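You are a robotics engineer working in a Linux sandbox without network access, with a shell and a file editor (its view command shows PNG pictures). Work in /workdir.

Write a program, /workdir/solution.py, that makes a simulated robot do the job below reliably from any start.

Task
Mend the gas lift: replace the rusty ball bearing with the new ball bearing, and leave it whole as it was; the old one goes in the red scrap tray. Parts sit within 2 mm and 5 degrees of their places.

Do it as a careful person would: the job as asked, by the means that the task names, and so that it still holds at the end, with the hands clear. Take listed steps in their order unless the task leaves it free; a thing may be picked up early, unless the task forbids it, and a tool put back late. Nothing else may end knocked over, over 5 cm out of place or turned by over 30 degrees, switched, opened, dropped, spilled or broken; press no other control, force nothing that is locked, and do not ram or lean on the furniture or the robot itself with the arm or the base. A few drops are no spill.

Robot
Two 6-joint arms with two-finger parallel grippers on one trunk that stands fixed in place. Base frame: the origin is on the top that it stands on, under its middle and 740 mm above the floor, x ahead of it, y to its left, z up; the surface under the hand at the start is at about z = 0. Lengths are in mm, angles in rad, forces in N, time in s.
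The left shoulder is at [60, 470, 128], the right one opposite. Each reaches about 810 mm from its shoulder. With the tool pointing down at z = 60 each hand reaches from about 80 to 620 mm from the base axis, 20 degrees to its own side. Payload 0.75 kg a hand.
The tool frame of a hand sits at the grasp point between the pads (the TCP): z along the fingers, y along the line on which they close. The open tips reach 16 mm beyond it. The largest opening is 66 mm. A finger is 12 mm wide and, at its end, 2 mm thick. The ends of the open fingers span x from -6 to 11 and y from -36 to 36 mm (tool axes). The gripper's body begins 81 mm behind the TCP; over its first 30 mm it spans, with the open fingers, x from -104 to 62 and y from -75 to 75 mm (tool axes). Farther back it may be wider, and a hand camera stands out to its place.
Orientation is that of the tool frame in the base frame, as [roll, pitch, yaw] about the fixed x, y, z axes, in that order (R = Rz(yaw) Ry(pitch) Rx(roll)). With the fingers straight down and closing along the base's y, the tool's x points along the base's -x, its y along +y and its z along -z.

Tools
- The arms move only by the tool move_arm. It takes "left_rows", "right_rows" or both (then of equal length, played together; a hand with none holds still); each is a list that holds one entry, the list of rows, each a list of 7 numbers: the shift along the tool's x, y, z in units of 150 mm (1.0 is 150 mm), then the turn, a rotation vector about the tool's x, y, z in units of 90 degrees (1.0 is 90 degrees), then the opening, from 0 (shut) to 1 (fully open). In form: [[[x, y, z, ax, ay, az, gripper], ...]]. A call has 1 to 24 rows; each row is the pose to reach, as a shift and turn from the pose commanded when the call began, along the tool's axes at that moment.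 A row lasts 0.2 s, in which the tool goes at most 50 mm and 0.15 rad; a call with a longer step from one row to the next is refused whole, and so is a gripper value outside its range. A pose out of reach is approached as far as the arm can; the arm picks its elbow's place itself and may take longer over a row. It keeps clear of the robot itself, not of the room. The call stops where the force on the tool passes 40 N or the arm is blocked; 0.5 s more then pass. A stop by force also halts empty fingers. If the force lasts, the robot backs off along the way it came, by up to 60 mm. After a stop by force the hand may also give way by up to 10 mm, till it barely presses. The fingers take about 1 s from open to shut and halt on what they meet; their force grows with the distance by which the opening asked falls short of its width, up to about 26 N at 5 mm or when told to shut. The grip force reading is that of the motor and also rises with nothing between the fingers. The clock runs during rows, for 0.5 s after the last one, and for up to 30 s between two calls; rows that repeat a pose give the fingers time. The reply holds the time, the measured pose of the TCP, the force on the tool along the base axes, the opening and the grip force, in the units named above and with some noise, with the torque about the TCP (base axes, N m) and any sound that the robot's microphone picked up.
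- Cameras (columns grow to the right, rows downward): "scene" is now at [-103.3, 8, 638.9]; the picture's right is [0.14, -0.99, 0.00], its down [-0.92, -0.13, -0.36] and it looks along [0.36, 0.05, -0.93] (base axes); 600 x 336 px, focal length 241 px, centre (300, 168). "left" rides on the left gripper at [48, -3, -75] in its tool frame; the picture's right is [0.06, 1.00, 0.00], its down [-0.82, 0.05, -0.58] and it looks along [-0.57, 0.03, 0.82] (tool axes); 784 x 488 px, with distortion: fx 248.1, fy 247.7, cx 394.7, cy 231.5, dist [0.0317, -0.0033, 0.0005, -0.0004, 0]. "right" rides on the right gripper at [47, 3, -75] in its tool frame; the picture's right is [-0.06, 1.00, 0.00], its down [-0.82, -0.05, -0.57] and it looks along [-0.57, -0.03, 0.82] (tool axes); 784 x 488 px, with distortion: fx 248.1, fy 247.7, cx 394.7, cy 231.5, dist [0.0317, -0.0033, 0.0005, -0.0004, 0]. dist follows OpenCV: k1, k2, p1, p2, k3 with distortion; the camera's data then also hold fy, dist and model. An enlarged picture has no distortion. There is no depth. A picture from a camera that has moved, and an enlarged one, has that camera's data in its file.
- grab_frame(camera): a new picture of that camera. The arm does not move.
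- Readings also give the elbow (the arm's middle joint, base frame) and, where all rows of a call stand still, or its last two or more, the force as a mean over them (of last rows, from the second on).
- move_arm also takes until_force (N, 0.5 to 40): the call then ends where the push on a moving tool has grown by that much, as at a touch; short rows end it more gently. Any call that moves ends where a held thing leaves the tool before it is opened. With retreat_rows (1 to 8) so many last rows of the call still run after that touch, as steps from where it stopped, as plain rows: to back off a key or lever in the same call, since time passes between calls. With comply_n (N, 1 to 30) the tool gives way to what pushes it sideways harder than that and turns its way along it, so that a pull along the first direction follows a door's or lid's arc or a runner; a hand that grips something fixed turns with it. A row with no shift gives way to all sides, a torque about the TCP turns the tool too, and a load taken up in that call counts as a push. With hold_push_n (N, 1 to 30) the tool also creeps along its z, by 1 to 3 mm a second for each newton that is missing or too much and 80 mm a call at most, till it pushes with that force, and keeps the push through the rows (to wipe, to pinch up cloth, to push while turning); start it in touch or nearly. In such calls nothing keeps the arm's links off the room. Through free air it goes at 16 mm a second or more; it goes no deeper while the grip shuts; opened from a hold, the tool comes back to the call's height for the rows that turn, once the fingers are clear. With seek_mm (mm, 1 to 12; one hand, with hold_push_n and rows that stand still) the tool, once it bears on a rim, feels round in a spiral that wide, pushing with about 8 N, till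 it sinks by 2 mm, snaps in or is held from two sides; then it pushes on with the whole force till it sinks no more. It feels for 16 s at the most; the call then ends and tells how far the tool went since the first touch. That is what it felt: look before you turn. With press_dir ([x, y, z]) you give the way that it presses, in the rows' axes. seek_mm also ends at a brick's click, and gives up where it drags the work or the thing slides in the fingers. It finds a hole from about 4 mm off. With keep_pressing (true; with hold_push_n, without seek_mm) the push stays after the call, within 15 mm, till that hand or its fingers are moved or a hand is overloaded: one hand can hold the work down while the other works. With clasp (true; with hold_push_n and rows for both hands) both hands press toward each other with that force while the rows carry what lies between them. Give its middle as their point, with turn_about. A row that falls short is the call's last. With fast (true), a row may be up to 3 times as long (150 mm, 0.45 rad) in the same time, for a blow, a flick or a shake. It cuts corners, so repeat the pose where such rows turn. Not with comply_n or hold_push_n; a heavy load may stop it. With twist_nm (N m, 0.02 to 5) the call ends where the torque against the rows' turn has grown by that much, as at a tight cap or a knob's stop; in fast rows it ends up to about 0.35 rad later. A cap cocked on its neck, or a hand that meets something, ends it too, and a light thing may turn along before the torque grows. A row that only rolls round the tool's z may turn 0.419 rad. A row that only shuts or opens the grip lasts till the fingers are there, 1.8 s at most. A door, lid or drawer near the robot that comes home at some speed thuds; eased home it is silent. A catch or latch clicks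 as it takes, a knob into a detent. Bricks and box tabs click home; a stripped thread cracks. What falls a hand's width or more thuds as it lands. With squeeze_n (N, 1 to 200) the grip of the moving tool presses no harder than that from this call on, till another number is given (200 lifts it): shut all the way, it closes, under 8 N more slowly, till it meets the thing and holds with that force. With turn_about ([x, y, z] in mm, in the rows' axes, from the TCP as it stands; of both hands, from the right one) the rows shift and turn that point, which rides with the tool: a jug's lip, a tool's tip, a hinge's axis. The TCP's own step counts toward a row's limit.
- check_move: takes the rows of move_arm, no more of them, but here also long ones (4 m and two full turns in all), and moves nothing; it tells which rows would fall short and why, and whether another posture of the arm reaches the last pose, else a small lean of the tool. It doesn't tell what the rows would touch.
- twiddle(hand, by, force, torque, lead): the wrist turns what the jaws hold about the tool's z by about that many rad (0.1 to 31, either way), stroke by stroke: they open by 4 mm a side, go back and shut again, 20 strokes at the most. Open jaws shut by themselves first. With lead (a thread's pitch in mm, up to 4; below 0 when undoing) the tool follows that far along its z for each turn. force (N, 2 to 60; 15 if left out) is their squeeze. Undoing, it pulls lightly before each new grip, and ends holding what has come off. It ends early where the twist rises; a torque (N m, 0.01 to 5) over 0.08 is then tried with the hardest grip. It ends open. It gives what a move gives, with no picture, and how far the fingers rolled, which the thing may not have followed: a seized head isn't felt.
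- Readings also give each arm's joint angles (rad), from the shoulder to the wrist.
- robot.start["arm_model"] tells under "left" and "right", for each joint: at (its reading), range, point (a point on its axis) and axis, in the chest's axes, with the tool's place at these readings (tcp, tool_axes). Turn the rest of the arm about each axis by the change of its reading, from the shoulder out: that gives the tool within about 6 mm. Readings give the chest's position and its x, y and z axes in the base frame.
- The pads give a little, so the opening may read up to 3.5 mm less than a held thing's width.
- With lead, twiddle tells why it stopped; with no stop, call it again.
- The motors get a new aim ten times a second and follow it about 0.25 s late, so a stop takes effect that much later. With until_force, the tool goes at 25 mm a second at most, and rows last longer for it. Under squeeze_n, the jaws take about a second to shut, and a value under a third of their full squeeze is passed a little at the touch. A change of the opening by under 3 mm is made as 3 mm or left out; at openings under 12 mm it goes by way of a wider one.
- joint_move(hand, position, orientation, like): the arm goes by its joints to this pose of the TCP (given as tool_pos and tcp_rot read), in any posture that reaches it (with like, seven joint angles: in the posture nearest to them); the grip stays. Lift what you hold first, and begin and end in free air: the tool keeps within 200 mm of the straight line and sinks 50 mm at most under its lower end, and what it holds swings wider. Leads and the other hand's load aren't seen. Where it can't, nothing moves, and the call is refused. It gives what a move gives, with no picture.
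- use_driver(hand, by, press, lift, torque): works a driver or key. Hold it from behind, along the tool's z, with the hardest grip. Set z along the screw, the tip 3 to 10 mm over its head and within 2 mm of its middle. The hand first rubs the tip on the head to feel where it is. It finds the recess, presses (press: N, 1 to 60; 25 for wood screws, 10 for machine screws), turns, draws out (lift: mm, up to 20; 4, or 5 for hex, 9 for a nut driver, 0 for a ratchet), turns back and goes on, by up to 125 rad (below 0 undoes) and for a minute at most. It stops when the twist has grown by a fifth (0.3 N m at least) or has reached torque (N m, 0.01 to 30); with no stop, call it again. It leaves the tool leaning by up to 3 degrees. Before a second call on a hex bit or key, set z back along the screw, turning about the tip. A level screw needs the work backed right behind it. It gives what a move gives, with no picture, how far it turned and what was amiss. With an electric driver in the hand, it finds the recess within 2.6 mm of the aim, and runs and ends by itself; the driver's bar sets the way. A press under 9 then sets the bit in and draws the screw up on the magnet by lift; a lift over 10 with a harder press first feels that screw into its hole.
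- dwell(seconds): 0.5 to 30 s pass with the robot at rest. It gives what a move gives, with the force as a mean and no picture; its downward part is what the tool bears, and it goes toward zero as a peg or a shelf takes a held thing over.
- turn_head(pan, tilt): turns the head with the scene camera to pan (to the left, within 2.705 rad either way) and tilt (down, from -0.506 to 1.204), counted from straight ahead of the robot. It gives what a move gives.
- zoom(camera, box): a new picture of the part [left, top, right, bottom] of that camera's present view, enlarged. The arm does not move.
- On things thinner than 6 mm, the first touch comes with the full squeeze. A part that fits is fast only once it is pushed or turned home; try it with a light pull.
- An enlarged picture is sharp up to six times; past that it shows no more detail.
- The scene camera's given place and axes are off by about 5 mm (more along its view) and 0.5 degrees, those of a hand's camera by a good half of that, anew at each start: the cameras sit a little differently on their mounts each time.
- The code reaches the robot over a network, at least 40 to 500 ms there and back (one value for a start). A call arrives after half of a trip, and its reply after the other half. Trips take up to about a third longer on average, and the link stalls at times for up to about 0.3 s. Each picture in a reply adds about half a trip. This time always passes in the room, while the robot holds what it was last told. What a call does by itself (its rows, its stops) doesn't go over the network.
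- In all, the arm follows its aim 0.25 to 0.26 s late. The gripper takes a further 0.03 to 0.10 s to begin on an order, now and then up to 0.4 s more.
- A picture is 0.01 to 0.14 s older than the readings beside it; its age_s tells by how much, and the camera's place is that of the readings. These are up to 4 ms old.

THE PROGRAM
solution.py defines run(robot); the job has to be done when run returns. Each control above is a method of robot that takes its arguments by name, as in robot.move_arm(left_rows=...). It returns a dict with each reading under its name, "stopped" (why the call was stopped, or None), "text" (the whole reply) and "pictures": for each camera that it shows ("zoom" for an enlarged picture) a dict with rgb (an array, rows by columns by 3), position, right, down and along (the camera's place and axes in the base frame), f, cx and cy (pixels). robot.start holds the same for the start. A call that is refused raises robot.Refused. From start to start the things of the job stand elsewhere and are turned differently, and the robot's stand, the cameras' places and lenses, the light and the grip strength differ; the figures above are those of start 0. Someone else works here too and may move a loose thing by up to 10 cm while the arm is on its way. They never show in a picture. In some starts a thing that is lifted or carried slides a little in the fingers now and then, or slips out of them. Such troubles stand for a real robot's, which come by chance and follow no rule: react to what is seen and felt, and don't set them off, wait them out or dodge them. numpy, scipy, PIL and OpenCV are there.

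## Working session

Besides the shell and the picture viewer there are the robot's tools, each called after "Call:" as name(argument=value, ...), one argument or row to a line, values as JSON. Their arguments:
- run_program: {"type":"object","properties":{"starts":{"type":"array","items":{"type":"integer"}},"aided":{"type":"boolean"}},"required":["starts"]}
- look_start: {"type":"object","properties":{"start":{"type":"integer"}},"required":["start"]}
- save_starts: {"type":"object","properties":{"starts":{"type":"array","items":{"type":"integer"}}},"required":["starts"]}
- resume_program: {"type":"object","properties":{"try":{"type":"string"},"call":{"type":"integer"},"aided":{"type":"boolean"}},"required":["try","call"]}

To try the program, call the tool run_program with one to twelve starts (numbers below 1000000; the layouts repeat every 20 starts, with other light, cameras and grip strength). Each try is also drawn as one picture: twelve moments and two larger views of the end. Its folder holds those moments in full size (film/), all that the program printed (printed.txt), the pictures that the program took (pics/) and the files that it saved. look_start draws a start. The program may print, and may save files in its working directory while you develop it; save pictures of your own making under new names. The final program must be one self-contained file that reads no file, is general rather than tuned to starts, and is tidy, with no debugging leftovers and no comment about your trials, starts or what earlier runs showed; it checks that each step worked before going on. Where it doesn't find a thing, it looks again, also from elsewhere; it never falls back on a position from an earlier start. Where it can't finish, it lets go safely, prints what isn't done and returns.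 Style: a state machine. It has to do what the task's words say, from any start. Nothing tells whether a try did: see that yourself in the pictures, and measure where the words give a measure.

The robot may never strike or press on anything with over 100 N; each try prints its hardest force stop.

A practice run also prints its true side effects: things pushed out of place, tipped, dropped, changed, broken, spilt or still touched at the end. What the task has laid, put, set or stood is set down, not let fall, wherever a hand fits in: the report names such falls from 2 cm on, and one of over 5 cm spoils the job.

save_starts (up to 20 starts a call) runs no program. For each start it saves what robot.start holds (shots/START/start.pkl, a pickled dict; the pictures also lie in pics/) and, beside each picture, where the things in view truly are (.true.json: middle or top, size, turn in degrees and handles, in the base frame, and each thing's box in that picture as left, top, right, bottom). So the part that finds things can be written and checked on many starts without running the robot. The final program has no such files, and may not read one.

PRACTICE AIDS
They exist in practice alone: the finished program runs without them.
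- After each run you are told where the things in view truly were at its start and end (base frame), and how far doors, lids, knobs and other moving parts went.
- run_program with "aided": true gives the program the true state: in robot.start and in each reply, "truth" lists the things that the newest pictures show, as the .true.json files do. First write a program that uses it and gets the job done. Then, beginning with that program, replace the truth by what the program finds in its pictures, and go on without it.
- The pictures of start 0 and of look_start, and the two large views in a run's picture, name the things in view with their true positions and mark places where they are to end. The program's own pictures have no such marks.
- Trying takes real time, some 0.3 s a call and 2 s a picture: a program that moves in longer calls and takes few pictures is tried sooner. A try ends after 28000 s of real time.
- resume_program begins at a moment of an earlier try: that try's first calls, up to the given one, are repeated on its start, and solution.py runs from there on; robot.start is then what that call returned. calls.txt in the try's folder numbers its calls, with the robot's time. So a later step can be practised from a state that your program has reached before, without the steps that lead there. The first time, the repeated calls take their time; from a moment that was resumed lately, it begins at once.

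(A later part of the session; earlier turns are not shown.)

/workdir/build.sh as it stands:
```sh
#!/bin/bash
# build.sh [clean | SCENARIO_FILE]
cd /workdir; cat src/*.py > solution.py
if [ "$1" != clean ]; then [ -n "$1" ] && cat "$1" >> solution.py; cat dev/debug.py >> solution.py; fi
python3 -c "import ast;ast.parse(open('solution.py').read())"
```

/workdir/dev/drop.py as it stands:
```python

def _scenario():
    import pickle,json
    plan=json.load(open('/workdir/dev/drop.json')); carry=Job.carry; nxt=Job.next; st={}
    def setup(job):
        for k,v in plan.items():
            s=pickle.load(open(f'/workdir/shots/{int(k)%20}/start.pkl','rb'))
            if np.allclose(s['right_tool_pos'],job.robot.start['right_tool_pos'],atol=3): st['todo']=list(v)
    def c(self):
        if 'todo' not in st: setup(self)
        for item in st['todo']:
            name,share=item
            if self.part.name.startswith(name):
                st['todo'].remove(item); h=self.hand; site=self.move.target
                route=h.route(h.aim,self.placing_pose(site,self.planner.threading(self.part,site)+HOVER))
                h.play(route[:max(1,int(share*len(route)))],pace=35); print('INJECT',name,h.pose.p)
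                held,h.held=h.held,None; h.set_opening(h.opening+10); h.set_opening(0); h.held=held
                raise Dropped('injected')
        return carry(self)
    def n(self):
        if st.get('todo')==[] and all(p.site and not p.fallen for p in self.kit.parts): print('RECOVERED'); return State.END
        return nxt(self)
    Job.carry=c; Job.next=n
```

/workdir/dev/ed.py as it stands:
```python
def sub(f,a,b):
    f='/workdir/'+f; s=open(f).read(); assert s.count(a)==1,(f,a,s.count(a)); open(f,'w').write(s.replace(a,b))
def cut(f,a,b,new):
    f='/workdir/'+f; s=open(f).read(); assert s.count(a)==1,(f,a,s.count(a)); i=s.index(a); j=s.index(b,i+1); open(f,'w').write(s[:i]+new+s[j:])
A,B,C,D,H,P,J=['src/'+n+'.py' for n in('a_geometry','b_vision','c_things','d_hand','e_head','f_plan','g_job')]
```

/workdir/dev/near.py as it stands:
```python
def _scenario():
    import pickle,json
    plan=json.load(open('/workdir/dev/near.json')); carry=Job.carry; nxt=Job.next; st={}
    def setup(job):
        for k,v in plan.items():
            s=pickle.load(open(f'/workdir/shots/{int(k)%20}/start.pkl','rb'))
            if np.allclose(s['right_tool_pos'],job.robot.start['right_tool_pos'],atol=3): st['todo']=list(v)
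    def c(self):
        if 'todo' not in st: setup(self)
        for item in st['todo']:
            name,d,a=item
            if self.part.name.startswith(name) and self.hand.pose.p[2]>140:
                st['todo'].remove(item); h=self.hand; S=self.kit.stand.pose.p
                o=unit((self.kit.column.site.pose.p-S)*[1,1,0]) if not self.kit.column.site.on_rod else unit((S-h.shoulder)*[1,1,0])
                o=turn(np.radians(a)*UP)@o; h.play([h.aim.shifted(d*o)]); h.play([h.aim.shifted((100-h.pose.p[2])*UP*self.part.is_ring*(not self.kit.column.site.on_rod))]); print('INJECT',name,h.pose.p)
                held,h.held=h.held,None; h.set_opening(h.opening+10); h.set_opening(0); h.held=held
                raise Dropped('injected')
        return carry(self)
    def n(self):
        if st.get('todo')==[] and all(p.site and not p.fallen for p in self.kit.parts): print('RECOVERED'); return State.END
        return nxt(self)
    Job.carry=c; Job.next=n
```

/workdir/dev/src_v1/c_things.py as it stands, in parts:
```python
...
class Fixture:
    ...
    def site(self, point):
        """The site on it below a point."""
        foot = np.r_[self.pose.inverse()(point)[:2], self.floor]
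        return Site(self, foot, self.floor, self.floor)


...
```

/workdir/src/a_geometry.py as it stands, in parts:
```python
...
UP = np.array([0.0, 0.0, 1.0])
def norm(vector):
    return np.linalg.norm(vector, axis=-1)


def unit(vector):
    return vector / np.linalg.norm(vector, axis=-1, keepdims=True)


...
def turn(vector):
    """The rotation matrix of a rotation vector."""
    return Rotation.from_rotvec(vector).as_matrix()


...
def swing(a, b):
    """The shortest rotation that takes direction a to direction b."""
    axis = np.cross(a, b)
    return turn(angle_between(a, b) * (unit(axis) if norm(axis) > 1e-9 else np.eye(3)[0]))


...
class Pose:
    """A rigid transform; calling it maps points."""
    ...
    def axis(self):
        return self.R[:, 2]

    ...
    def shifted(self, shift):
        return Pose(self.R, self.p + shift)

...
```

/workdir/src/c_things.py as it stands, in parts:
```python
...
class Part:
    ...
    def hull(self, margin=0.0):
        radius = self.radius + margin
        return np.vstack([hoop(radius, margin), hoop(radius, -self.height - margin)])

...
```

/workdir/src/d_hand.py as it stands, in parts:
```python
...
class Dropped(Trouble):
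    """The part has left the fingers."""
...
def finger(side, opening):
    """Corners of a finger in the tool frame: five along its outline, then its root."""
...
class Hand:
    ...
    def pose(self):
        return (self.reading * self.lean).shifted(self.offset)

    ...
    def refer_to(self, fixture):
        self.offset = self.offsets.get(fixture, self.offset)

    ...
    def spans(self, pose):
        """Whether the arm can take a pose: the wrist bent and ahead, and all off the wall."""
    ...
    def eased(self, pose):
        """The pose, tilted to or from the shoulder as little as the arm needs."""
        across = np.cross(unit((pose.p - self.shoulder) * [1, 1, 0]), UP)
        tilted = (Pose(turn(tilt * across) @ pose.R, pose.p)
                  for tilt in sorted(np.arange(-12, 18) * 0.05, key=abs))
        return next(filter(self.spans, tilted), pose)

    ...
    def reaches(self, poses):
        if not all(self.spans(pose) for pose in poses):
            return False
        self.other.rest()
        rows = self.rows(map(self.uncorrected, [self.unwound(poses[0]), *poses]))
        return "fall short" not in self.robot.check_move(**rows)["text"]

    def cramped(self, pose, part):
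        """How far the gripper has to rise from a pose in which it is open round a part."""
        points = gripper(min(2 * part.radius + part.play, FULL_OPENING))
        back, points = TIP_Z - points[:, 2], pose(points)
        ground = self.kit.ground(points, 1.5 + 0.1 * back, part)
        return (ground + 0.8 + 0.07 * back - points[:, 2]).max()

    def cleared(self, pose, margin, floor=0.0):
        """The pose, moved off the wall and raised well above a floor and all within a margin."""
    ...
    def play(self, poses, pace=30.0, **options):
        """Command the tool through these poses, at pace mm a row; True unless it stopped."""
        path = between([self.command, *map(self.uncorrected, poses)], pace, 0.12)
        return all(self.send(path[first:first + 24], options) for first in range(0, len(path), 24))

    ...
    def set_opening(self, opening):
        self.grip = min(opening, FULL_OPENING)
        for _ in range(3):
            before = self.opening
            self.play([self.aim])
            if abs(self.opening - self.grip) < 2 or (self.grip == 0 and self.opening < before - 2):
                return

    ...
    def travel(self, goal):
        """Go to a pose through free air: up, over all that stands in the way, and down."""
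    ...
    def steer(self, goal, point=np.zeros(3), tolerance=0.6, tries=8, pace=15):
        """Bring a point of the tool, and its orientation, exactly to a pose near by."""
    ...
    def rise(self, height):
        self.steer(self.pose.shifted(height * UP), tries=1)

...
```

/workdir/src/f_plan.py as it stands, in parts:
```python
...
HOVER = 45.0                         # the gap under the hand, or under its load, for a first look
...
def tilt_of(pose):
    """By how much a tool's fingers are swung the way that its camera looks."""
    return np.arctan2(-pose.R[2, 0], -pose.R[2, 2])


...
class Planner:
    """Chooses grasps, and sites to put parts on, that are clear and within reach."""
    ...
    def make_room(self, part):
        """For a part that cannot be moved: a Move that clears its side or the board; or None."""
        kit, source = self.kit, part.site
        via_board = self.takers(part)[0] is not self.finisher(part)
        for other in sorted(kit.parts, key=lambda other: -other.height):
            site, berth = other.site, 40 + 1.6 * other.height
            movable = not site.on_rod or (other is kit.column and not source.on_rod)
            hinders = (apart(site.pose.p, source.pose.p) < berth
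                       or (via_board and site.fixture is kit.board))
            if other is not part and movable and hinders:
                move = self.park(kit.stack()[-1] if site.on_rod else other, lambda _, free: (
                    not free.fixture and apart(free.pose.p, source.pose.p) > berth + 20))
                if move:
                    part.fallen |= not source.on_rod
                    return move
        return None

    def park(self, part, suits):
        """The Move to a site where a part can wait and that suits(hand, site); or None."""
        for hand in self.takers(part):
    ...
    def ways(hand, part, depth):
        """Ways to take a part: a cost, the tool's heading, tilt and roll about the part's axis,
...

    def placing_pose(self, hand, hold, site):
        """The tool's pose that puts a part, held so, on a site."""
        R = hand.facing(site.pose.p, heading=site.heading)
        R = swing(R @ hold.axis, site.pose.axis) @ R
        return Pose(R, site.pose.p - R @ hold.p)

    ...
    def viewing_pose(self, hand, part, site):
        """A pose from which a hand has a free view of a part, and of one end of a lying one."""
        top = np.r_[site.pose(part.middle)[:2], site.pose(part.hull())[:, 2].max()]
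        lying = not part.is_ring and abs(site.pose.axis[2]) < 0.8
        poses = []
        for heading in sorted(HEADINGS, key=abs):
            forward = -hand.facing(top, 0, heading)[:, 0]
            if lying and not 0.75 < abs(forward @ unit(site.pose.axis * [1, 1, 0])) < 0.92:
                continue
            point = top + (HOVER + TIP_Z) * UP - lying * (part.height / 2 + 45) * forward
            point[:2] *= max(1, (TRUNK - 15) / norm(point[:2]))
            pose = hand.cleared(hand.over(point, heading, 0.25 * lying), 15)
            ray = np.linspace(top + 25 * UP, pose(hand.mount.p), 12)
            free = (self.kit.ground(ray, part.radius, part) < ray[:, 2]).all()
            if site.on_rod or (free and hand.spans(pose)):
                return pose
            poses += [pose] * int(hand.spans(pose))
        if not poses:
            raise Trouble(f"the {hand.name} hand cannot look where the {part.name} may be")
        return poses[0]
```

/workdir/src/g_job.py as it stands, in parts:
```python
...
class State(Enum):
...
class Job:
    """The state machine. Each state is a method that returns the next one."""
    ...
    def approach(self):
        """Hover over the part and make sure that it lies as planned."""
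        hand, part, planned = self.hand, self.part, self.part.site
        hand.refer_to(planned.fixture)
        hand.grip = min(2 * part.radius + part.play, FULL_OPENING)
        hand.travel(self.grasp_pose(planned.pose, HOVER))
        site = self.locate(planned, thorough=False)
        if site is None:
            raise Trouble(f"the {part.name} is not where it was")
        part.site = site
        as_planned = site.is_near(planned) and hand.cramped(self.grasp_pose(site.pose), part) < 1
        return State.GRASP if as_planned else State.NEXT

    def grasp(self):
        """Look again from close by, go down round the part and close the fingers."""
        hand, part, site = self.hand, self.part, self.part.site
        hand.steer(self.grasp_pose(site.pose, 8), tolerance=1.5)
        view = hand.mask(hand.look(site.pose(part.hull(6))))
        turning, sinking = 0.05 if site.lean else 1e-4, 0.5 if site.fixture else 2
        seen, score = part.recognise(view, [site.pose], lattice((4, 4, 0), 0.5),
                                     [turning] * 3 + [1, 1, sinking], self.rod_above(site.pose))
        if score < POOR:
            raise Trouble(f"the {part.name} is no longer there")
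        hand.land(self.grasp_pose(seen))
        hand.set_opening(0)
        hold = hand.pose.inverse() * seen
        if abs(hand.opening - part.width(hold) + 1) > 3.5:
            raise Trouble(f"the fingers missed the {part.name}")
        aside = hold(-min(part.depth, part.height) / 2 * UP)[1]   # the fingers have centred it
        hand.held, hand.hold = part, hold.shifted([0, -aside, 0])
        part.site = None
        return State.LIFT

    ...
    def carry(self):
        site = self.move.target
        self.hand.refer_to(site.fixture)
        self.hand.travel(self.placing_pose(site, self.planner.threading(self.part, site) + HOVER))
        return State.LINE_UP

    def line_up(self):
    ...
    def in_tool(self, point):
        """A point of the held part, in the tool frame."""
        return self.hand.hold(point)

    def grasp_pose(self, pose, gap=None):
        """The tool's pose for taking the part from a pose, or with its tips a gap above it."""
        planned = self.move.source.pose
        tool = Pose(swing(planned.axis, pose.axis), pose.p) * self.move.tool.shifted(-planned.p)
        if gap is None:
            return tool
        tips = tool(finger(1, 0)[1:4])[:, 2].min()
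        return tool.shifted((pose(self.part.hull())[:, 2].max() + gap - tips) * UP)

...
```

```bash
cd /workdir && cp -r src dev/src_v3 && cat > /tmp/e.py <<'EOF'
import sys; sys.path.insert(0,'/workdir/dev')
from ed import *
sub(P,"""            if move:
                if not (part.site.on_rod or move.target.fixture):
                    self.taken.append(move.target.pose(part.middle))
                return move
        return None

    def first_move""","""            if move:
                return move
        return None

    def first_move""")
sub(P,"lying * (part.height / 2 + 45) * forward","lying * (part.height + 40) * forward")
sub(J,"""        site = self.move.target
        self.hand.refer_to(site.fixture)
""","""        site = self.move.target
        if not (site.fixture or self.move.source.on_rod):
            self.planner.taken.append(site.pose(self.part.middle))
        self.hand.refer_to(site.fixture)
""")
sub(J,"hand.travel(self.grasp_pose(planned.pose, HOVER))","hand.travel(self.aiming_pose(planned.pose, HOVER))")
sub(J,"hand.steer(self.grasp_pose(site.pose, 8), tolerance=1.5)","hand.steer(self.aiming_pose(site.pose, 8), tolerance=1.5)")
cut(J,"    def grasp_pose(self","    def placing_pose(self",'''    def grasp_pose(self, pose):
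        """The tool's pose for taking the part from a pose."""
        planned = self.move.source.pose
        return Pose(swing(planned.axis, pose.axis), pose.p) * self.move.tool.shifted(-planned.p)

    def aiming_pose(self, pose, gap):
        """The grasp's pose with the tips a gap above the part, drawn back to see all of it."""
        hand, part, tool = self.hand, self.part, self.grasp_pose(pose)
        tips = tool(finger(1, 0)[1:4])[:, 2].min()
        tool = tool.shifted((pose(part.hull())[:, 2].max() + gap - tips) * UP)
        back = part.height * norm(pose.axis[:2]) * np.sin(tilt_of(tool))
        if back < 20:
            return tool
        return hand.eased(hand.cleared(tool.shifted(-back * unit(tool.axis * [1, 1, 0])), 15))

''')
EOF
python3 /tmp/e.py; grep -n "grasp_pose\|aiming_pose" src/*.py dev/*.py; ./build.sh; grep -n "^5[0-9][0-9]\|^ *5[12][0-9]" runs/039_start58/calls.txt | sed -n '10,28p' | cut -c1-100; cat dev/topple.py
```

```text
src/g_job.py:111:        hand.travel(self.aiming_pose(planned.pose, HOVER))
src/g_job.py:116:        as_planned = site.is_near(planned) and hand.cramped(self.grasp_pose(site.pose), part) < 1
src/g_job.py:122:        hand.steer(self.aiming_pose(site.pose, 8), tolerance=1.5)
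src/g_job.py:129:        hand.land(self.grasp_pose(seen))
src/g_job.py:302:    def grasp_pose(self, pose):
src/g_job.py:307:    def aiming_pose(self, pose, gap):
src/g_job.py:309:        hand, part, tool = self.hand, self.part, self.grasp_pose(pose)
dev/good_021.py:1323:        hand.travel(self.grasp_pose(planned.pose, HOVER))
dev/good_021.py:1328:        as_planned = site.is_near(planned) and hand.cramped(self.grasp_pose(site.pose), part) < 1
dev/good_021.py:1334:        hand.steer(self.grasp_pose(site.pose, 8), tolerance=1.5)
dev/good_021.py:1341:        tool = self.grasp_pose(seen)
dev/good_021.py:1501:    def grasp_pose(self, pose, gap=None):
509:509 736.5 s move_arm
510:510 738.6 s move_arm
511:511 739.2 s zoom
512:512 741.1 s move_arm
513:513 742.5 s move_arm
514:514 743.9 s move_arm
515:515 746.4 s move_arm
516:516 749.4 s dwell
517:517 751.4 s move_arm
518:518 753.4 s move_arm
519:519 756.4 s move_arm
520:520 757.6 s joint_move
521:521 758.1 s zoom
522:522 783.5 s move_arm
523:523 784.0 s zoom
524:524 787.6 s check_move
525:525 788.1 s check_move
526:526 788.6 s check_move
527:527 789.1 s check_move
from mock import *
rng=np.random.default_rng(int(sys.argv[1])); res=Counter(); ex=[]
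for k in range(int(sys.argv[2]),20,2):
    r,j,kit=setup(k)
    for trial in range(12):
        for p in kit.parts:
            if p is not kit.new: p.site=kit.rod_site(p)
            p.fallen=False
        p=[kit.cap,kit.column][trial%2]
        if p is kit.column: kit.cap.site=kit.brass.site=None
        inv=trial==10; a=rng.uniform(0,6.28); axis=-UP if inv else np.array([np.cos(a),np.sin(a),0])
        p.site=None
        while True:
            pt=kit.stand.pose.p+np.r_[rng.normal(0,130,2),0]; pose=p.resting(axis,pt)
            g=kit.ground(np.linspace(pose(p.middle),pose(p.hull()),5),0.5,p).ravel()
            if g.max()==g.min() and g.max()<15 and np.hypot(*pt[:2])>130 and pt[0]>-50 and pose(p.hull())[:,1].min()>j.hands[0].wall and apart(pt,j.hands[0].shoulder)>150: break
        if not inv and trial%4<2:
            floor=g.max(); d=np.cross(axis,UP)
            for _ in range(150):
                q=pt+2*d; pose=p.resting(axis,q); g2=kit.ground(np.linspace(pose(p.middle),pose(p.hull()),5),0.5,p).ravel()
                if g2.max()>floor or np.hypot(*q[:2])<110 or q[0]<-120 or pose(p.hull())[:,1].min()<j.hands[0].wall or apart(q,j.hands[0].shoulder)<130: break
                pt=q
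        p.site=kit.loose_site(p,p.resting(axis,pt+g.max()*UP)); out=[]; t=time.time(); j.planner.taken=[]; p.fallen=True
        for n in range(4):
            m=j.planner.plan(p)
            if not m: out.append('FAIL'); break
            out.append(desc(m)); p.site=Site(m.target.pose,m.target.fixture)
            if m.target.lean<0.01: break
        else: out.append('LOOP')
        key=out[-1] if out[-1] in('FAIL','LOOP') else len(out)
        res[p.name[:3],inv,key]+=1
        if key in('FAIL','LOOP'): print(k,p.name[:3],'inv'*inv,pt[:2].astype(int),int(np.degrees(a)),*out,'st',int(kit.stand.distance(pt)),'ea',kit.easel.inverse()(pt)[:2].astype(int),'w',int(pt[1]-j.hands[0].wall))
print(sorted(res.items(),key=str))
```

```bash
cd /workdir && echo '{"18":[["col",0.8]],"0":[["col",0.7]],"1":[["col",0.9]],"2":[["col",0.6]],"5":[["col",0.8]],"6":[["col",0.7]],"8":[["col",0.9]],"10":[["col",0.6]],"12":[["col",0.8]],"14":[["col",0.7]],"16":[["col",0.5]],"19":[["col",0.9]]}' > dev/drop.json && ./build.sh dev/drop.py
```

```text
(no output)
```

Call:
run_program(
  starts=[0,1,2,5,6,8,10,12,14,16,18,19],
  aided=true,
)

```text
start 0: the program ran to its end; ended at 175 s after 147 calls; force stops 0; side effects: none; picture: runs/040_start0/film.png
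truly, at the start (base frame, mm): gas lift stand middle [18.0, -153.0, 79.0], turned -79.0 degrees; new ball bearing middle [98.0, 134.0, 27.0], turned -90.0 degrees; lift column middle [18.0, -153.0, 88.0], turned -79.0 degrees; brass end washer middle [18.0, -153.0, 143.0], turned -79.0 degrees; retaining cap middle [18.0, -153.0, 156.0], turned -79.0 degrees; scrap tray top [127.0, 281.0, 4.0], turned -87.0 degrees; red scrap tray middle [127.0, 281.0, 18.0], turned -87.0 degrees
truly, at the end (base frame, mm): gas lift stand middle [18.0, -154.0, 79.0], turned -79.0 degrees; rod bumper middle [18.0, -153.0, 107.0], turned -80.0 degrees; dark race washer middle [18.0, -153.0, 120.0], turned -80.0 degrees; new ball bearing middle [98.0, 134.0, 27.0], turned -90.0 degrees; bright race washer middle [18.0, -154.0, 134.0], turned -80.0 degrees; lift column middle [170.0, -163.0, 53.0], turned -109.0 degrees; brass end washer middle [134.0, 80.0, 15.0], turned -94.0 degrees; retaining cap middle [148.0, 14.0, 21.0], turned -98.0 degrees; rusty ball bearing middle [18.0, -153.0, 127.0], turned -80.0 degrees; scrap tray top [127.0, 281.0, 4.0], turned -87.0 degrees; gas lift leaflet middle [363.0, 35.0, 133.0], turned -88.0 degrees; bearing board middle [149.0, 84.0, 14.0], turned -90.0 degrees; red scrap tray middle [127.0, 281.0, 18.0], turned -87.0 degrees
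INJECT col [ 129.01 -163.83  219.91]
Trouble in CARRY: injected
RECOVERED real 213 s

start 1: the program ran to its end; ended at 221 s after 153 calls; force stops 0; side effects: none; picture: runs/040_start1/film.png
truly, at the start (base frame, mm): gas lift stand middle [204.0, -151.0, 79.0], turned -124.0 degrees; new ball bearing middle [204.0, 125.0, 27.0], turned -89.0 degrees; lift column middle [204.0, -151.0, 88.0], turned -124.0 degrees; brass end washer middle [204.0, -151.0, 143.0], turned -124.0 degrees; retaining cap middle [204.0, -151.0, 156.0], turned -124.0 degrees; scrap tray top [236.0, 268.0, 4.0], turned -87.0 degrees; gas lift leaflet middle [473.0, 53.0, 133.0], turned -94.0 degrees; red scrap tray middle [236.0, 268.0, 18.0], turned -87.0 degrees; bearing board middle [255.0, 76.0, 14.0], turned -89.0 degrees
truly, at the end (base frame, mm): gas lift stand middle [204.0, -151.0, 79.0], turned -124.0 degrees; rod bumper middle [204.0, -151.0, 107.0], turned -124.0 degrees; dark race washer middle [204.0, -151.0, 120.0], turned -124.0 degrees; new ball bearing middle [204.0, 125.0, 27.0], turned -89.0 degrees; bright race washer middle [204.0, -151.0, 134.0], turned -124.0 degrees; lift column middle [310.0, -262.0, 53.0], turned -150.0 degrees; brass end washer middle [239.0, 68.0, 15.0], turned -116.0 degrees; retaining cap middle [255.0, 11.0, 21.0], turned -121.0 degrees; rusty ball bearing middle [204.0, -151.0, 127.0], turned -124.0 degrees; scrap tray top [236.0, 268.0, 4.0], turned -87.0 degrees; gas lift leaflet middle [473.0, 53.0, 133.0], turned -94.0 degrees; bearing board middle [255.0, 76.0, 14.0], turned -89.0 degrees; red scrap tray middle [236.0, 268.0, 18.0], turned -87.0 degrees
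INJECT col [ 308.45 -255.12  171.62]
Trouble in CARRY: injected
RECOVERED real 294 s

start 2: the program ran to its end; ended at 276 s after 263 calls; force stops 0; side effects: none; picture: runs/040_start2/film.png
truly, at the start (base frame, mm): gas lift stand middle [104.0, -193.0, 79.0], turned -129.0 degrees; new ball bearing middle [152.0, 75.0, 27.0], turned -92.0 degrees; lift column middle [104.0, -193.0, 88.0], turned -129.0 degrees; brass end washer middle [104.0, -193.0, 143.0], turned -129.0 degrees; retaining cap middle [104.0, -193.0, 156.0], turned -129.0 degrees; scrap tray top [180.0, 228.0, 4.0], turned -96.0 degrees; gas lift leaflet middle [415.0, -28.0, 133.0], turned -88.0 degrees; red scrap tray middle [180.0, 228.0, 18.0], turned -96.0 degrees
truly, at the end (base frame, mm): gas lift stand middle [104.0, -193.0, 79.0], turned -129.0 degrees; rod bumper middle [104.0, -193.0, 107.0], turned -129.0 degrees; new ball bearing middle [152.0, 75.0, 27.0], turned -92.0 degrees; bright race washer middle [104.0, -194.0, 134.0], turned -129.0 degrees; lift column middle [337.0, -437.0, 53.0], turned -8.0 degrees; brass end washer middle [184.0, 15.0, 15.0], turned -134.0 degrees; retaining cap middle [197.0, -43.0, 21.0], turned -137.0 degrees; scrap tray top [180.0, 228.0, 4.0], turned -96.0 degrees; red scrap tray middle [180.0, 228.0, 18.0], turned -96.0 degrees; gas lift leaflet middle [415.0, -28.0, 133.0], turned -88.0 degrees
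INJECT col [ 181.94 -235.14  244.96]
Trouble in CARRY: injected
Trouble in CARRY: the column slipped out of the fingers
RECOVERED real 365 s

start 5: the program ran to its end; ended at 177 s after 150 calls; force stops 0; side effects: none; picture: runs/040_start5/film.png
truly, at the start (base frame, mm): gas lift stand middle [162.0, -215.0, 79.0], turned -91.0 degrees; new ball bearing middle [148.0, 26.0, 27.0], turned -90.0 degrees; lift column middle [162.0, -215.0, 88.0], turned -91.0 degrees; brass end washer middle [162.0, -215.0, 143.0], turned -91.0 degrees; retaining cap middle [162.0, -215.0, 156.0], turned -91.0 degrees; scrap tray top [109.0, 229.0, 4.0], turned -63.0 degrees; red scrap tray middle [109.0, 229.0, 18.0], turned -63.0 degrees
truly, at the end (base frame, mm): gas lift stand middle [162.0, -215.0, 79.0], turned -91.0 degrees; rod bumper middle [162.0, -215.0, 107.0], turned -91.0 degrees; dark race washer middle [162.0, -215.0, 120.0], turned -91.0 degrees; new ball bearing middle [148.0, 26.0, 27.0], turned -90.0 degrees; bright race washer middle [162.0, -215.0, 134.0], turned -91.0 degrees; lift column middle [10.0, -210.0, 53.0], turned -58.0 degrees; brass end washer middle [181.0, -30.0, 15.0], turned -83.0 degrees; retaining cap middle [198.0, -91.0, 21.0], turned -87.0 degrees; rusty ball bearing middle [162.0, -215.0, 127.0], turned -91.0 degrees; scrap tray top [109.0, 229.0, 4.0], turned -63.0 degrees; bearing board middle [198.0, -24.0, 14.0], turned -90.0 degrees; gas lift leaflet middle [414.0, -45.0, 133.0], turned -90.0 degrees; red scrap tray middle [109.0, 229.0, 18.0], turned -63.0 degrees
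INJECT col [  54.6  -208.87  200.36]
Trouble in CARRY: injected
RECOVERED real 277 s

start 6: the program ran to its end; ended at 346 s after 310 calls; force stops 0; side effects: none; picture: runs/040_start6/film.png
truly, at the start (base frame, mm): gas lift stand middle [155.0, -330.0, 79.0], turned -89.0 degrees; new ball bearing middle [189.0, -17.0, 27.0], turned -81.0 degrees; lift column middle [155.0, -330.0, 88.0], turned -89.0 degrees; brass end washer middle [155.0, -330.0, 143.0], turned -89.0 degrees; retaining cap middle [155.0, -330.0, 156.0], turned -89.0 degrees; scrap tray top [237.0, 181.0, 4.0], turned -74.0 degrees; gas lift leaflet middle [477.0, -90.0, 133.0], turned -88.0 degrees; red scrap tray middle [237.0, 181.0, 18.0], turned -74.0 degrees
truly, at the end (base frame, mm): gas lift stand middle [155.0, -330.0, 79.0], turned -89.0 degrees; rod bumper middle [156.0, -330.0, 107.0], turned -90.0 degrees; new ball bearing middle [189.0, -17.0, 27.0], turned -81.0 degrees; bright race washer middle [155.0, -330.0, 134.0], turned -90.0 degrees; lift column middle [305.0, -390.0, 53.0], turned 49.0 degrees; brass end washer middle [233.0, -66.0, 15.0], turned 105.0 degrees; retaining cap middle [255.0, -128.0, 21.0], turned -86.0 degrees; scrap tray top [237.0, 181.0, 4.0], turned -74.0 degrees; gas lift leaflet middle [477.0, -90.0, 133.0], turned -88.0 degrees; bearing board middle [246.0, -59.0, 14.0], turned -81.0 degrees; red scrap tray middle [237.0, 181.0, 18.0], turned -74.0 degrees
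Trouble in CARRY: the brass washer slipped out of the fingers
Trouble in LIFT: the brass washer slipped out of the fingers
INJECT col [ 249.3  -325.31  222.52]
Trouble in CARRY: injected
RECOVERED real 414 s

start 8: the program ran to its end; ended at 183 s after 156 calls; force stops 0; side effects: none; picture: runs/040_start8/film.png
truly, at the start (base frame, mm): gas lift stand middle [151.0, -248.0, 79.0], turned -68.0 degrees; new ball bearing middle [100.0, 15.0, 27.0], turned -90.0 degrees; lift column middle [151.0, -248.0, 88.0], turned -68.0 degrees; brass end washer middle [151.0, -248.0, 143.0], turned -68.0 degrees; retaining cap middle [151.0, -248.0, 156.0], turned -68.0 degrees; scrap tray top [123.0, 168.0, 4.0], turned -77.0 degrees
truly, at the end (base frame, mm): gas lift stand middle [151.0, -248.0, 79.0], turned -68.0 degrees; rod bumper middle [152.0, -248.0, 107.0], turned -69.0 degrees; new ball bearing middle [100.0, 15.0, 27.0], turned -90.0 degrees; bright race washer middle [151.0, -248.0, 134.0], turned -69.0 degrees; lift column middle [297.0, -373.0, 53.0], turned -113.0 degrees; brass end washer middle [136.0, -43.0, 15.0], turned -55.0 degrees; retaining cap middle [151.0, -104.0, 21.0], turned -60.0 degrees; scrap tray top [123.0, 168.0, 4.0], turned -77.0 degrees; gas lift leaflet middle [375.0, -22.0, 133.0], turned -91.0 degrees; bearing board middle [150.0, -35.0, 14.0], turned -90.0 degrees
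INJECT col [ 267.97 -351.18  155.85]
Trouble in CARRY: injected
RECOVERED real 293 s

start 10: the program ran to its end; ended at 236 s after 217 calls; force stops 0; side effects: none; picture: runs/040_start10/film.png
truly, at the start (base frame, mm): gas lift stand middle [124.0, -214.0, 79.0], turned -54.0 degrees; new ball bearing middle [143.0, 125.0, 27.0], turned -88.0 degrees; lift column middle [124.0, -214.0, 88.0], turned -54.0 degrees; brass end washer middle [124.0, -214.0, 143.0], turned -54.0 degrees; retaining cap middle [124.0, -214.0, 156.0], turned -54.0 degrees; scrap tray top [167.0, 276.0, 4.0], turned -93.0 degrees; red scrap tray middle [167.0, 276.0, 18.0], turned -93.0 degrees
truly, at the end (base frame, mm): gas lift stand middle [124.0, -213.0, 79.0], turned -54.0 degrees; rod bumper middle [124.0, -214.0, 107.0], turned -54.0 degrees; dark race washer middle [124.0, -214.0, 120.0], turned -54.0 degrees; new ball bearing middle [143.0, 125.0, 27.0], turned -88.0 degrees; bright race washer middle [124.0, -213.0, 134.0], turned -53.0 degrees; lift column middle [226.0, -326.0, 53.0], turned -172.0 degrees; brass end washer middle [181.0, 65.0, 15.0], turned -53.0 degrees; retaining cap middle [198.0, 11.0, 21.0], turned -55.0 degrees; rusty ball bearing middle [124.0, -214.0, 127.0], turned -54.0 degrees; scrap tray top [167.0, 276.0, 4.0], turned -93.0 degrees; red scrap tray middle [167.0, 276.0, 18.0], turned -93.0 degrees; gas lift leaflet middle [423.0, 21.0, 133.0], turned -94.0 degrees; bearing board middle [194.0, 77.0, 14.0], turned -88.0 degrees
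INJECT col [ 187.47 -265.01  249.52]
Trouble in CARRY: injected
RECOVERED real 333 s

start 12: the program ran to its end; ended at 206 s after 157 calls; force stops 0; side effects: none; picture: runs/040_start12/film.png
truly, at the start (base frame, mm): gas lift stand middle [169.0, -305.0, 79.0], turned -159.0 degrees; new ball bearing middle [147.0, 16.0, 27.0], turned -89.0 degrees; lift column middle [169.0, -305.0, 88.0], turned -159.0 degrees; brass end washer middle [169.0, -305.0, 143.0], turned -159.0 degrees; retaining cap middle [169.0, -305.0, 156.0], turned -159.0 degrees; scrap tray top [111.0, 166.0, 4.0], turned -93.0 degrees; gas lift leaflet middle [419.0, -76.0, 133.0], turned -94.0 degrees
truly, at the end (base frame, mm): gas lift stand middle [169.0, -305.0, 79.0], turned -159.0 degrees; rod bumper middle [169.0, -305.0, 107.0], turned -159.0 degrees; new ball bearing middle [147.0, 16.0, 27.0], turned -89.0 degrees; bright race washer middle [170.0, -305.0, 134.0], turned -159.0 degrees; lift column middle [328.0, -357.0, 53.0], turned 172.0 degrees; brass end washer middle [181.0, -41.0, 15.0], turned -138.0 degrees; retaining cap middle [197.0, -100.0, 21.0], turned -143.0 degrees; scrap tray top [111.0, 166.0, 4.0], turned -93.0 degrees; gas lift leaflet middle [419.0, -76.0, 133.0], turned -94.0 degrees; bearing board middle [198.0, -33.0, 14.0], turned -89.0 degrees
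INJECT col [ 305.1  -354.13  173.51]
Trouble in CARRY: injected
RECOVERED real 312 s

start 14: the program ran to its end; ended at 176 s after 151 calls; force stops 0; side effects: none; picture: runs/040_start14/film.png
truly, at the start (base frame, mm): gas lift stand middle [210.0, -229.0, 79.0], turned -115.0 degrees; new ball bearing middle [155.0, 58.0, 27.0], turned -97.0 degrees; lift column middle [210.0, -229.0, 88.0], turned -115.0 degrees; brass end washer middle [210.0, -229.0, 143.0], turned -115.0 degrees; retaining cap middle [210.0, -229.0, 156.0], turned -115.0 degrees; scrap tray top [108.0, 219.0, 4.0], turned -110.0 degrees; red scrap tray middle [108.0, 219.0, 18.0], turned -110.0 degrees
truly, at the end (base frame, mm): gas lift stand middle [210.0, -229.0, 79.0], turned -115.0 degrees; rod bumper middle [210.0, -229.0, 107.0], turned -115.0 degrees; dark race washer middle [210.0, -229.0, 120.0], turned -115.0 degrees; new ball bearing middle [155.0, 58.0, 27.0], turned -97.0 degrees; bright race washer middle [210.0, -229.0, 134.0], turned -116.0 degrees; lift column middle [59.0, -210.0, 53.0], turned -86.0 degrees; brass end washer middle [182.0, -4.0, 15.0], turned -97.0 degrees; retaining cap middle [189.0, -64.0, 21.0], turned -100.0 degrees; rusty ball bearing middle [210.0, -229.0, 127.0], turned -115.0 degrees; scrap tray top [108.0, 219.0, 4.0], turned -110.0 degrees; bearing board middle [199.0, 2.0, 14.0], turned -97.0 degrees; gas lift leaflet middle [418.0, 16.0, 133.0], turned -90.0 degrees; red scrap tray middle [108.0, 219.0, 18.0], turned -110.0 degrees
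INJECT col [ 111.69 -212.95  220.41]
Trouble in CARRY: injected
RECOVERED real 268 s

start 16: the program ran to its end; ended at 189 s after 147 calls; force stops 0; side effects: none; picture: runs/040_start16/film.png
truly, at the start (base frame, mm): gas lift stand middle [177.0, -227.0, 79.0], turned -54.0 degrees; new ball bearing middle [141.0, 54.0, 27.0], turned -78.0 degrees; lift column middle [177.0, -227.0, 88.0], turned -54.0 degrees; brass end washer middle [177.0, -227.0, 143.0], turned -54.0 degrees; retaining cap middle [177.0, -227.0, 156.0], turned -54.0 degrees; scrap tray top [138.0, 223.0, 4.0], turned -77.0 degrees; gas lift leaflet middle [423.0, -17.0, 133.0], turned -89.0 degrees; red scrap tray middle [138.0, 223.0, 18.0], turned -77.0 degrees
truly, at the end (base frame, mm): gas lift stand middle [177.0, -227.0, 79.0], turned -54.0 degrees; rod bumper middle [177.0, -226.0, 107.0], turned -54.0 degrees; dark race washer middle [177.0, -226.0, 120.0], turned -54.0 degrees; new ball bearing middle [141.0, 53.0, 27.0], turned -78.0 degrees; bright race washer middle [177.0, -226.0, 134.0], turned -55.0 degrees; lift column middle [20.0, -251.0, 53.0], turned -3.0 degrees; brass end washer middle [185.0, 7.0, 15.0], turned -42.0 degrees; retaining cap middle [211.0, -55.0, 21.0], turned -47.0 degrees; rusty ball bearing middle [177.0, -226.0, 127.0], turned -54.0 degrees; scrap tray top [138.0, 223.0, 4.0], turned -77.0 degrees; bearing board middle [200.0, 15.0, 14.0], turned -78.0 degrees; red scrap tray middle [138.0, 223.0, 18.0], turned -77.0 degrees
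INJECT col [ 111.24 -231.11  250.12]
Trouble in CARRY: injected
RECOVERED real 263 s

start 18: the program ran to its end; ended at 194 s after 153 calls; force stops 0; side effects: none; picture: runs/040_start18/film.png
truly, at the start (base frame, mm): gas lift stand middle [129.0, -306.0, 79.0], turned -86.0 degrees; new ball bearing middle [156.0, -14.0, 27.0], turned -100.0 degrees; lift column middle [129.0, -306.0, 88.0], turned -86.0 degrees; brass end washer middle [129.0, -306.0, 143.0], turned -86.0 degrees; retaining cap middle [129.0, -306.0, 156.0], turned -86.0 degrees; scrap tray top [186.0, 183.0, 4.0], turned -110.0 degrees; gas lift leaflet middle [422.0, -78.0, 133.0], turned -88.0 degrees; bearing board middle [196.0, -72.0, 14.0], turned -100.0 degrees; red scrap tray middle [186.0, 183.0, 18.0], turned -110.0 degrees
truly, at the end (base frame, mm): gas lift stand middle [129.0, -306.0, 79.0], turned -86.0 degrees; rod bumper middle [129.0, -306.0, 107.0], turned -86.0 degrees; new ball bearing middle [156.0, -14.0, 27.0], turned -100.0 degrees; bright race washer middle [129.0, -306.0, 134.0], turned -85.0 degrees; lift column middle [291.0, -409.0, 53.0], turned -132.0 degrees; brass end washer middle [180.0, -78.0, 15.0], turned -78.0 degrees; retaining cap middle [184.0, -139.0, 21.0], turned -81.0 degrees; scrap tray top [186.0, 183.0, 4.0], turned -110.0 degrees; gas lift leaflet middle [422.0, -78.0, 133.0], turned -88.0 degrees; bearing board middle [196.0, -72.0, 14.0], turned -100.0 degrees; red scrap tray middle [186.0, 183.0, 18.0], turned -110.0 degrees
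INJECT col [ 271.94 -358.35  176.63]
Trouble in CARRY: injected
RECOVERED real 308 s

start 19: the program ran to its end; ended at 207 s after 153 calls; force stops 0; side effects: none; picture: runs/040_start19/film.png
truly, at the start (base frame, mm): gas lift stand middle [223.0, -271.0, 79.0], turned -95.0 degrees; new ball bearing middle [217.0, 43.0, 27.0], turned -102.0 degrees; lift column middle [223.0, -271.0, 88.0], turned -95.0 degrees; brass end washer middle [223.0, -271.0, 143.0], turned -95.0 degrees; retaining cap middle [223.0, -271.0, 156.0], turned -95.0 degrees; scrap tray top [220.0, 222.0, 4.0], turned -73.0 degrees; red scrap tray middle [220.0, 222.0, 18.0], turned -73.0 degrees
truly, at the end (base frame, mm): gas lift stand middle [223.0, -271.0, 79.0], turned -95.0 degrees; rod bumper middle [223.0, -271.0, 107.0], turned -95.0 degrees; dark race washer middle [223.0, -271.0, 120.0], turned -95.0 degrees; new ball bearing middle [217.0, 43.0, 27.0], turned -102.0 degrees; bright race washer middle [223.0, -270.0, 134.0], turned -96.0 degrees; lift column middle [74.0, -240.0, 53.0], turned -63.0 degrees; brass end washer middle [237.0, -20.0, 15.0], turned -76.0 degrees; retaining cap middle [240.0, -83.0, 21.0], turned -79.0 degrees; rusty ball bearing middle [223.0, -271.0, 127.0], turned -95.0 degrees; scrap tray top [220.0, 222.0, 4.0], turned -73.0 degrees; bearing board middle [255.0, -16.0, 14.0], turned -102.0 degrees; red scrap tray middle [220.0, 222.0, 18.0], turned -73.0 degrees
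INJECT col [ 101.66 -237.5   174.27]
Trouble in CARRY: injected
RECOVERED real 245 s
```

```bash
cd /workdir && cat > dev/tip.py <<'EOF'


def _scenario():
    carry=Job.carry; nxt=Job.next; st={}; ways=Planner.ways
    def c(self):
        if self.part is self.kit.column and 'done' not in st:
            st['done']=1; h=self.hand; site=self.move.target
            seed=int(abs(self.robot.start['right_tool_pos'][1])*10)+SEED
            rng=np.random.default_rng(seed); st['force']=rng.random()<FORCE
            base=self.placing_pose(site,30); h.travel(self.placing_pose(site,70))
            for _ in range(50):
                a=rng.uniform(0,6.28); R=turn(0.6*np.array([np.cos(a),np.sin(a),0])); foot=base(self.in_tool(self.part.foot))
                goal=Pose(R@base.R,foot+R@(base.p-foot))
                if h.spans(goal) and h.cramped(goal,self.part)<-5 and h.reaches([goal]): break
            h.play([goal],pace=20); print('INJECT',a,st['force'],h.pose.p)
            held,h.held=h.held,None; h.set_opening(66); self.robot.dwell(seconds=2); h.rise(60); h.held=held
            raise Dropped('injected')
        return carry(self)
    def w(hand,part,depth):
        out=ways(hand,part,depth)
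        if st.get('force') and part.site.lean>1: out=[(o[0]-2*(o[2]>0.8 and o[4]<0),*o[1:]) for o in out]
        return out
    def n(self):
        if st.get('done') and all(p.site and not p.fallen for p in self.kit.parts): print('RECOVERED'); return State.END
        return nxt(self)
    Job.carry=c; Job.next=n; Planner.ways=staticmethod(w)
SEED,FORCE=0,0.6
EOF
./build.sh dev/tip.py; python3 dev/sum2.py 040 6 2 10 | cut -c1-150
```

```text
## 040_start2 19
  INJECT col [181 -235 244]
  sear@120 #37 0.81| [248 -331 30] lean 89
  T [220.0, -288.0, 25] 90 [-8.0, 58]
  insp@122 #38 0.62| [257 -337 15] lean 110
  insp@122 #39 0.67| [250 -334 30] lean 89
  insp@122 #40 0.62| [258 -337 15] lean 111
## 040_start10 17
  INJECT col [187 -265 249]
  sear@119 #38 0.81| [214 -416 20] lean 90
  sear@119 #39 0.81| [214 -416 20] lean 90
  T [220.0, -364.0, 25] 90 [-9.0, 59]
  insp@121 #40 0.60| [207 -424 24] lean 88
  insp@121 #41 0.49| [212 -419 20] lean 120
```

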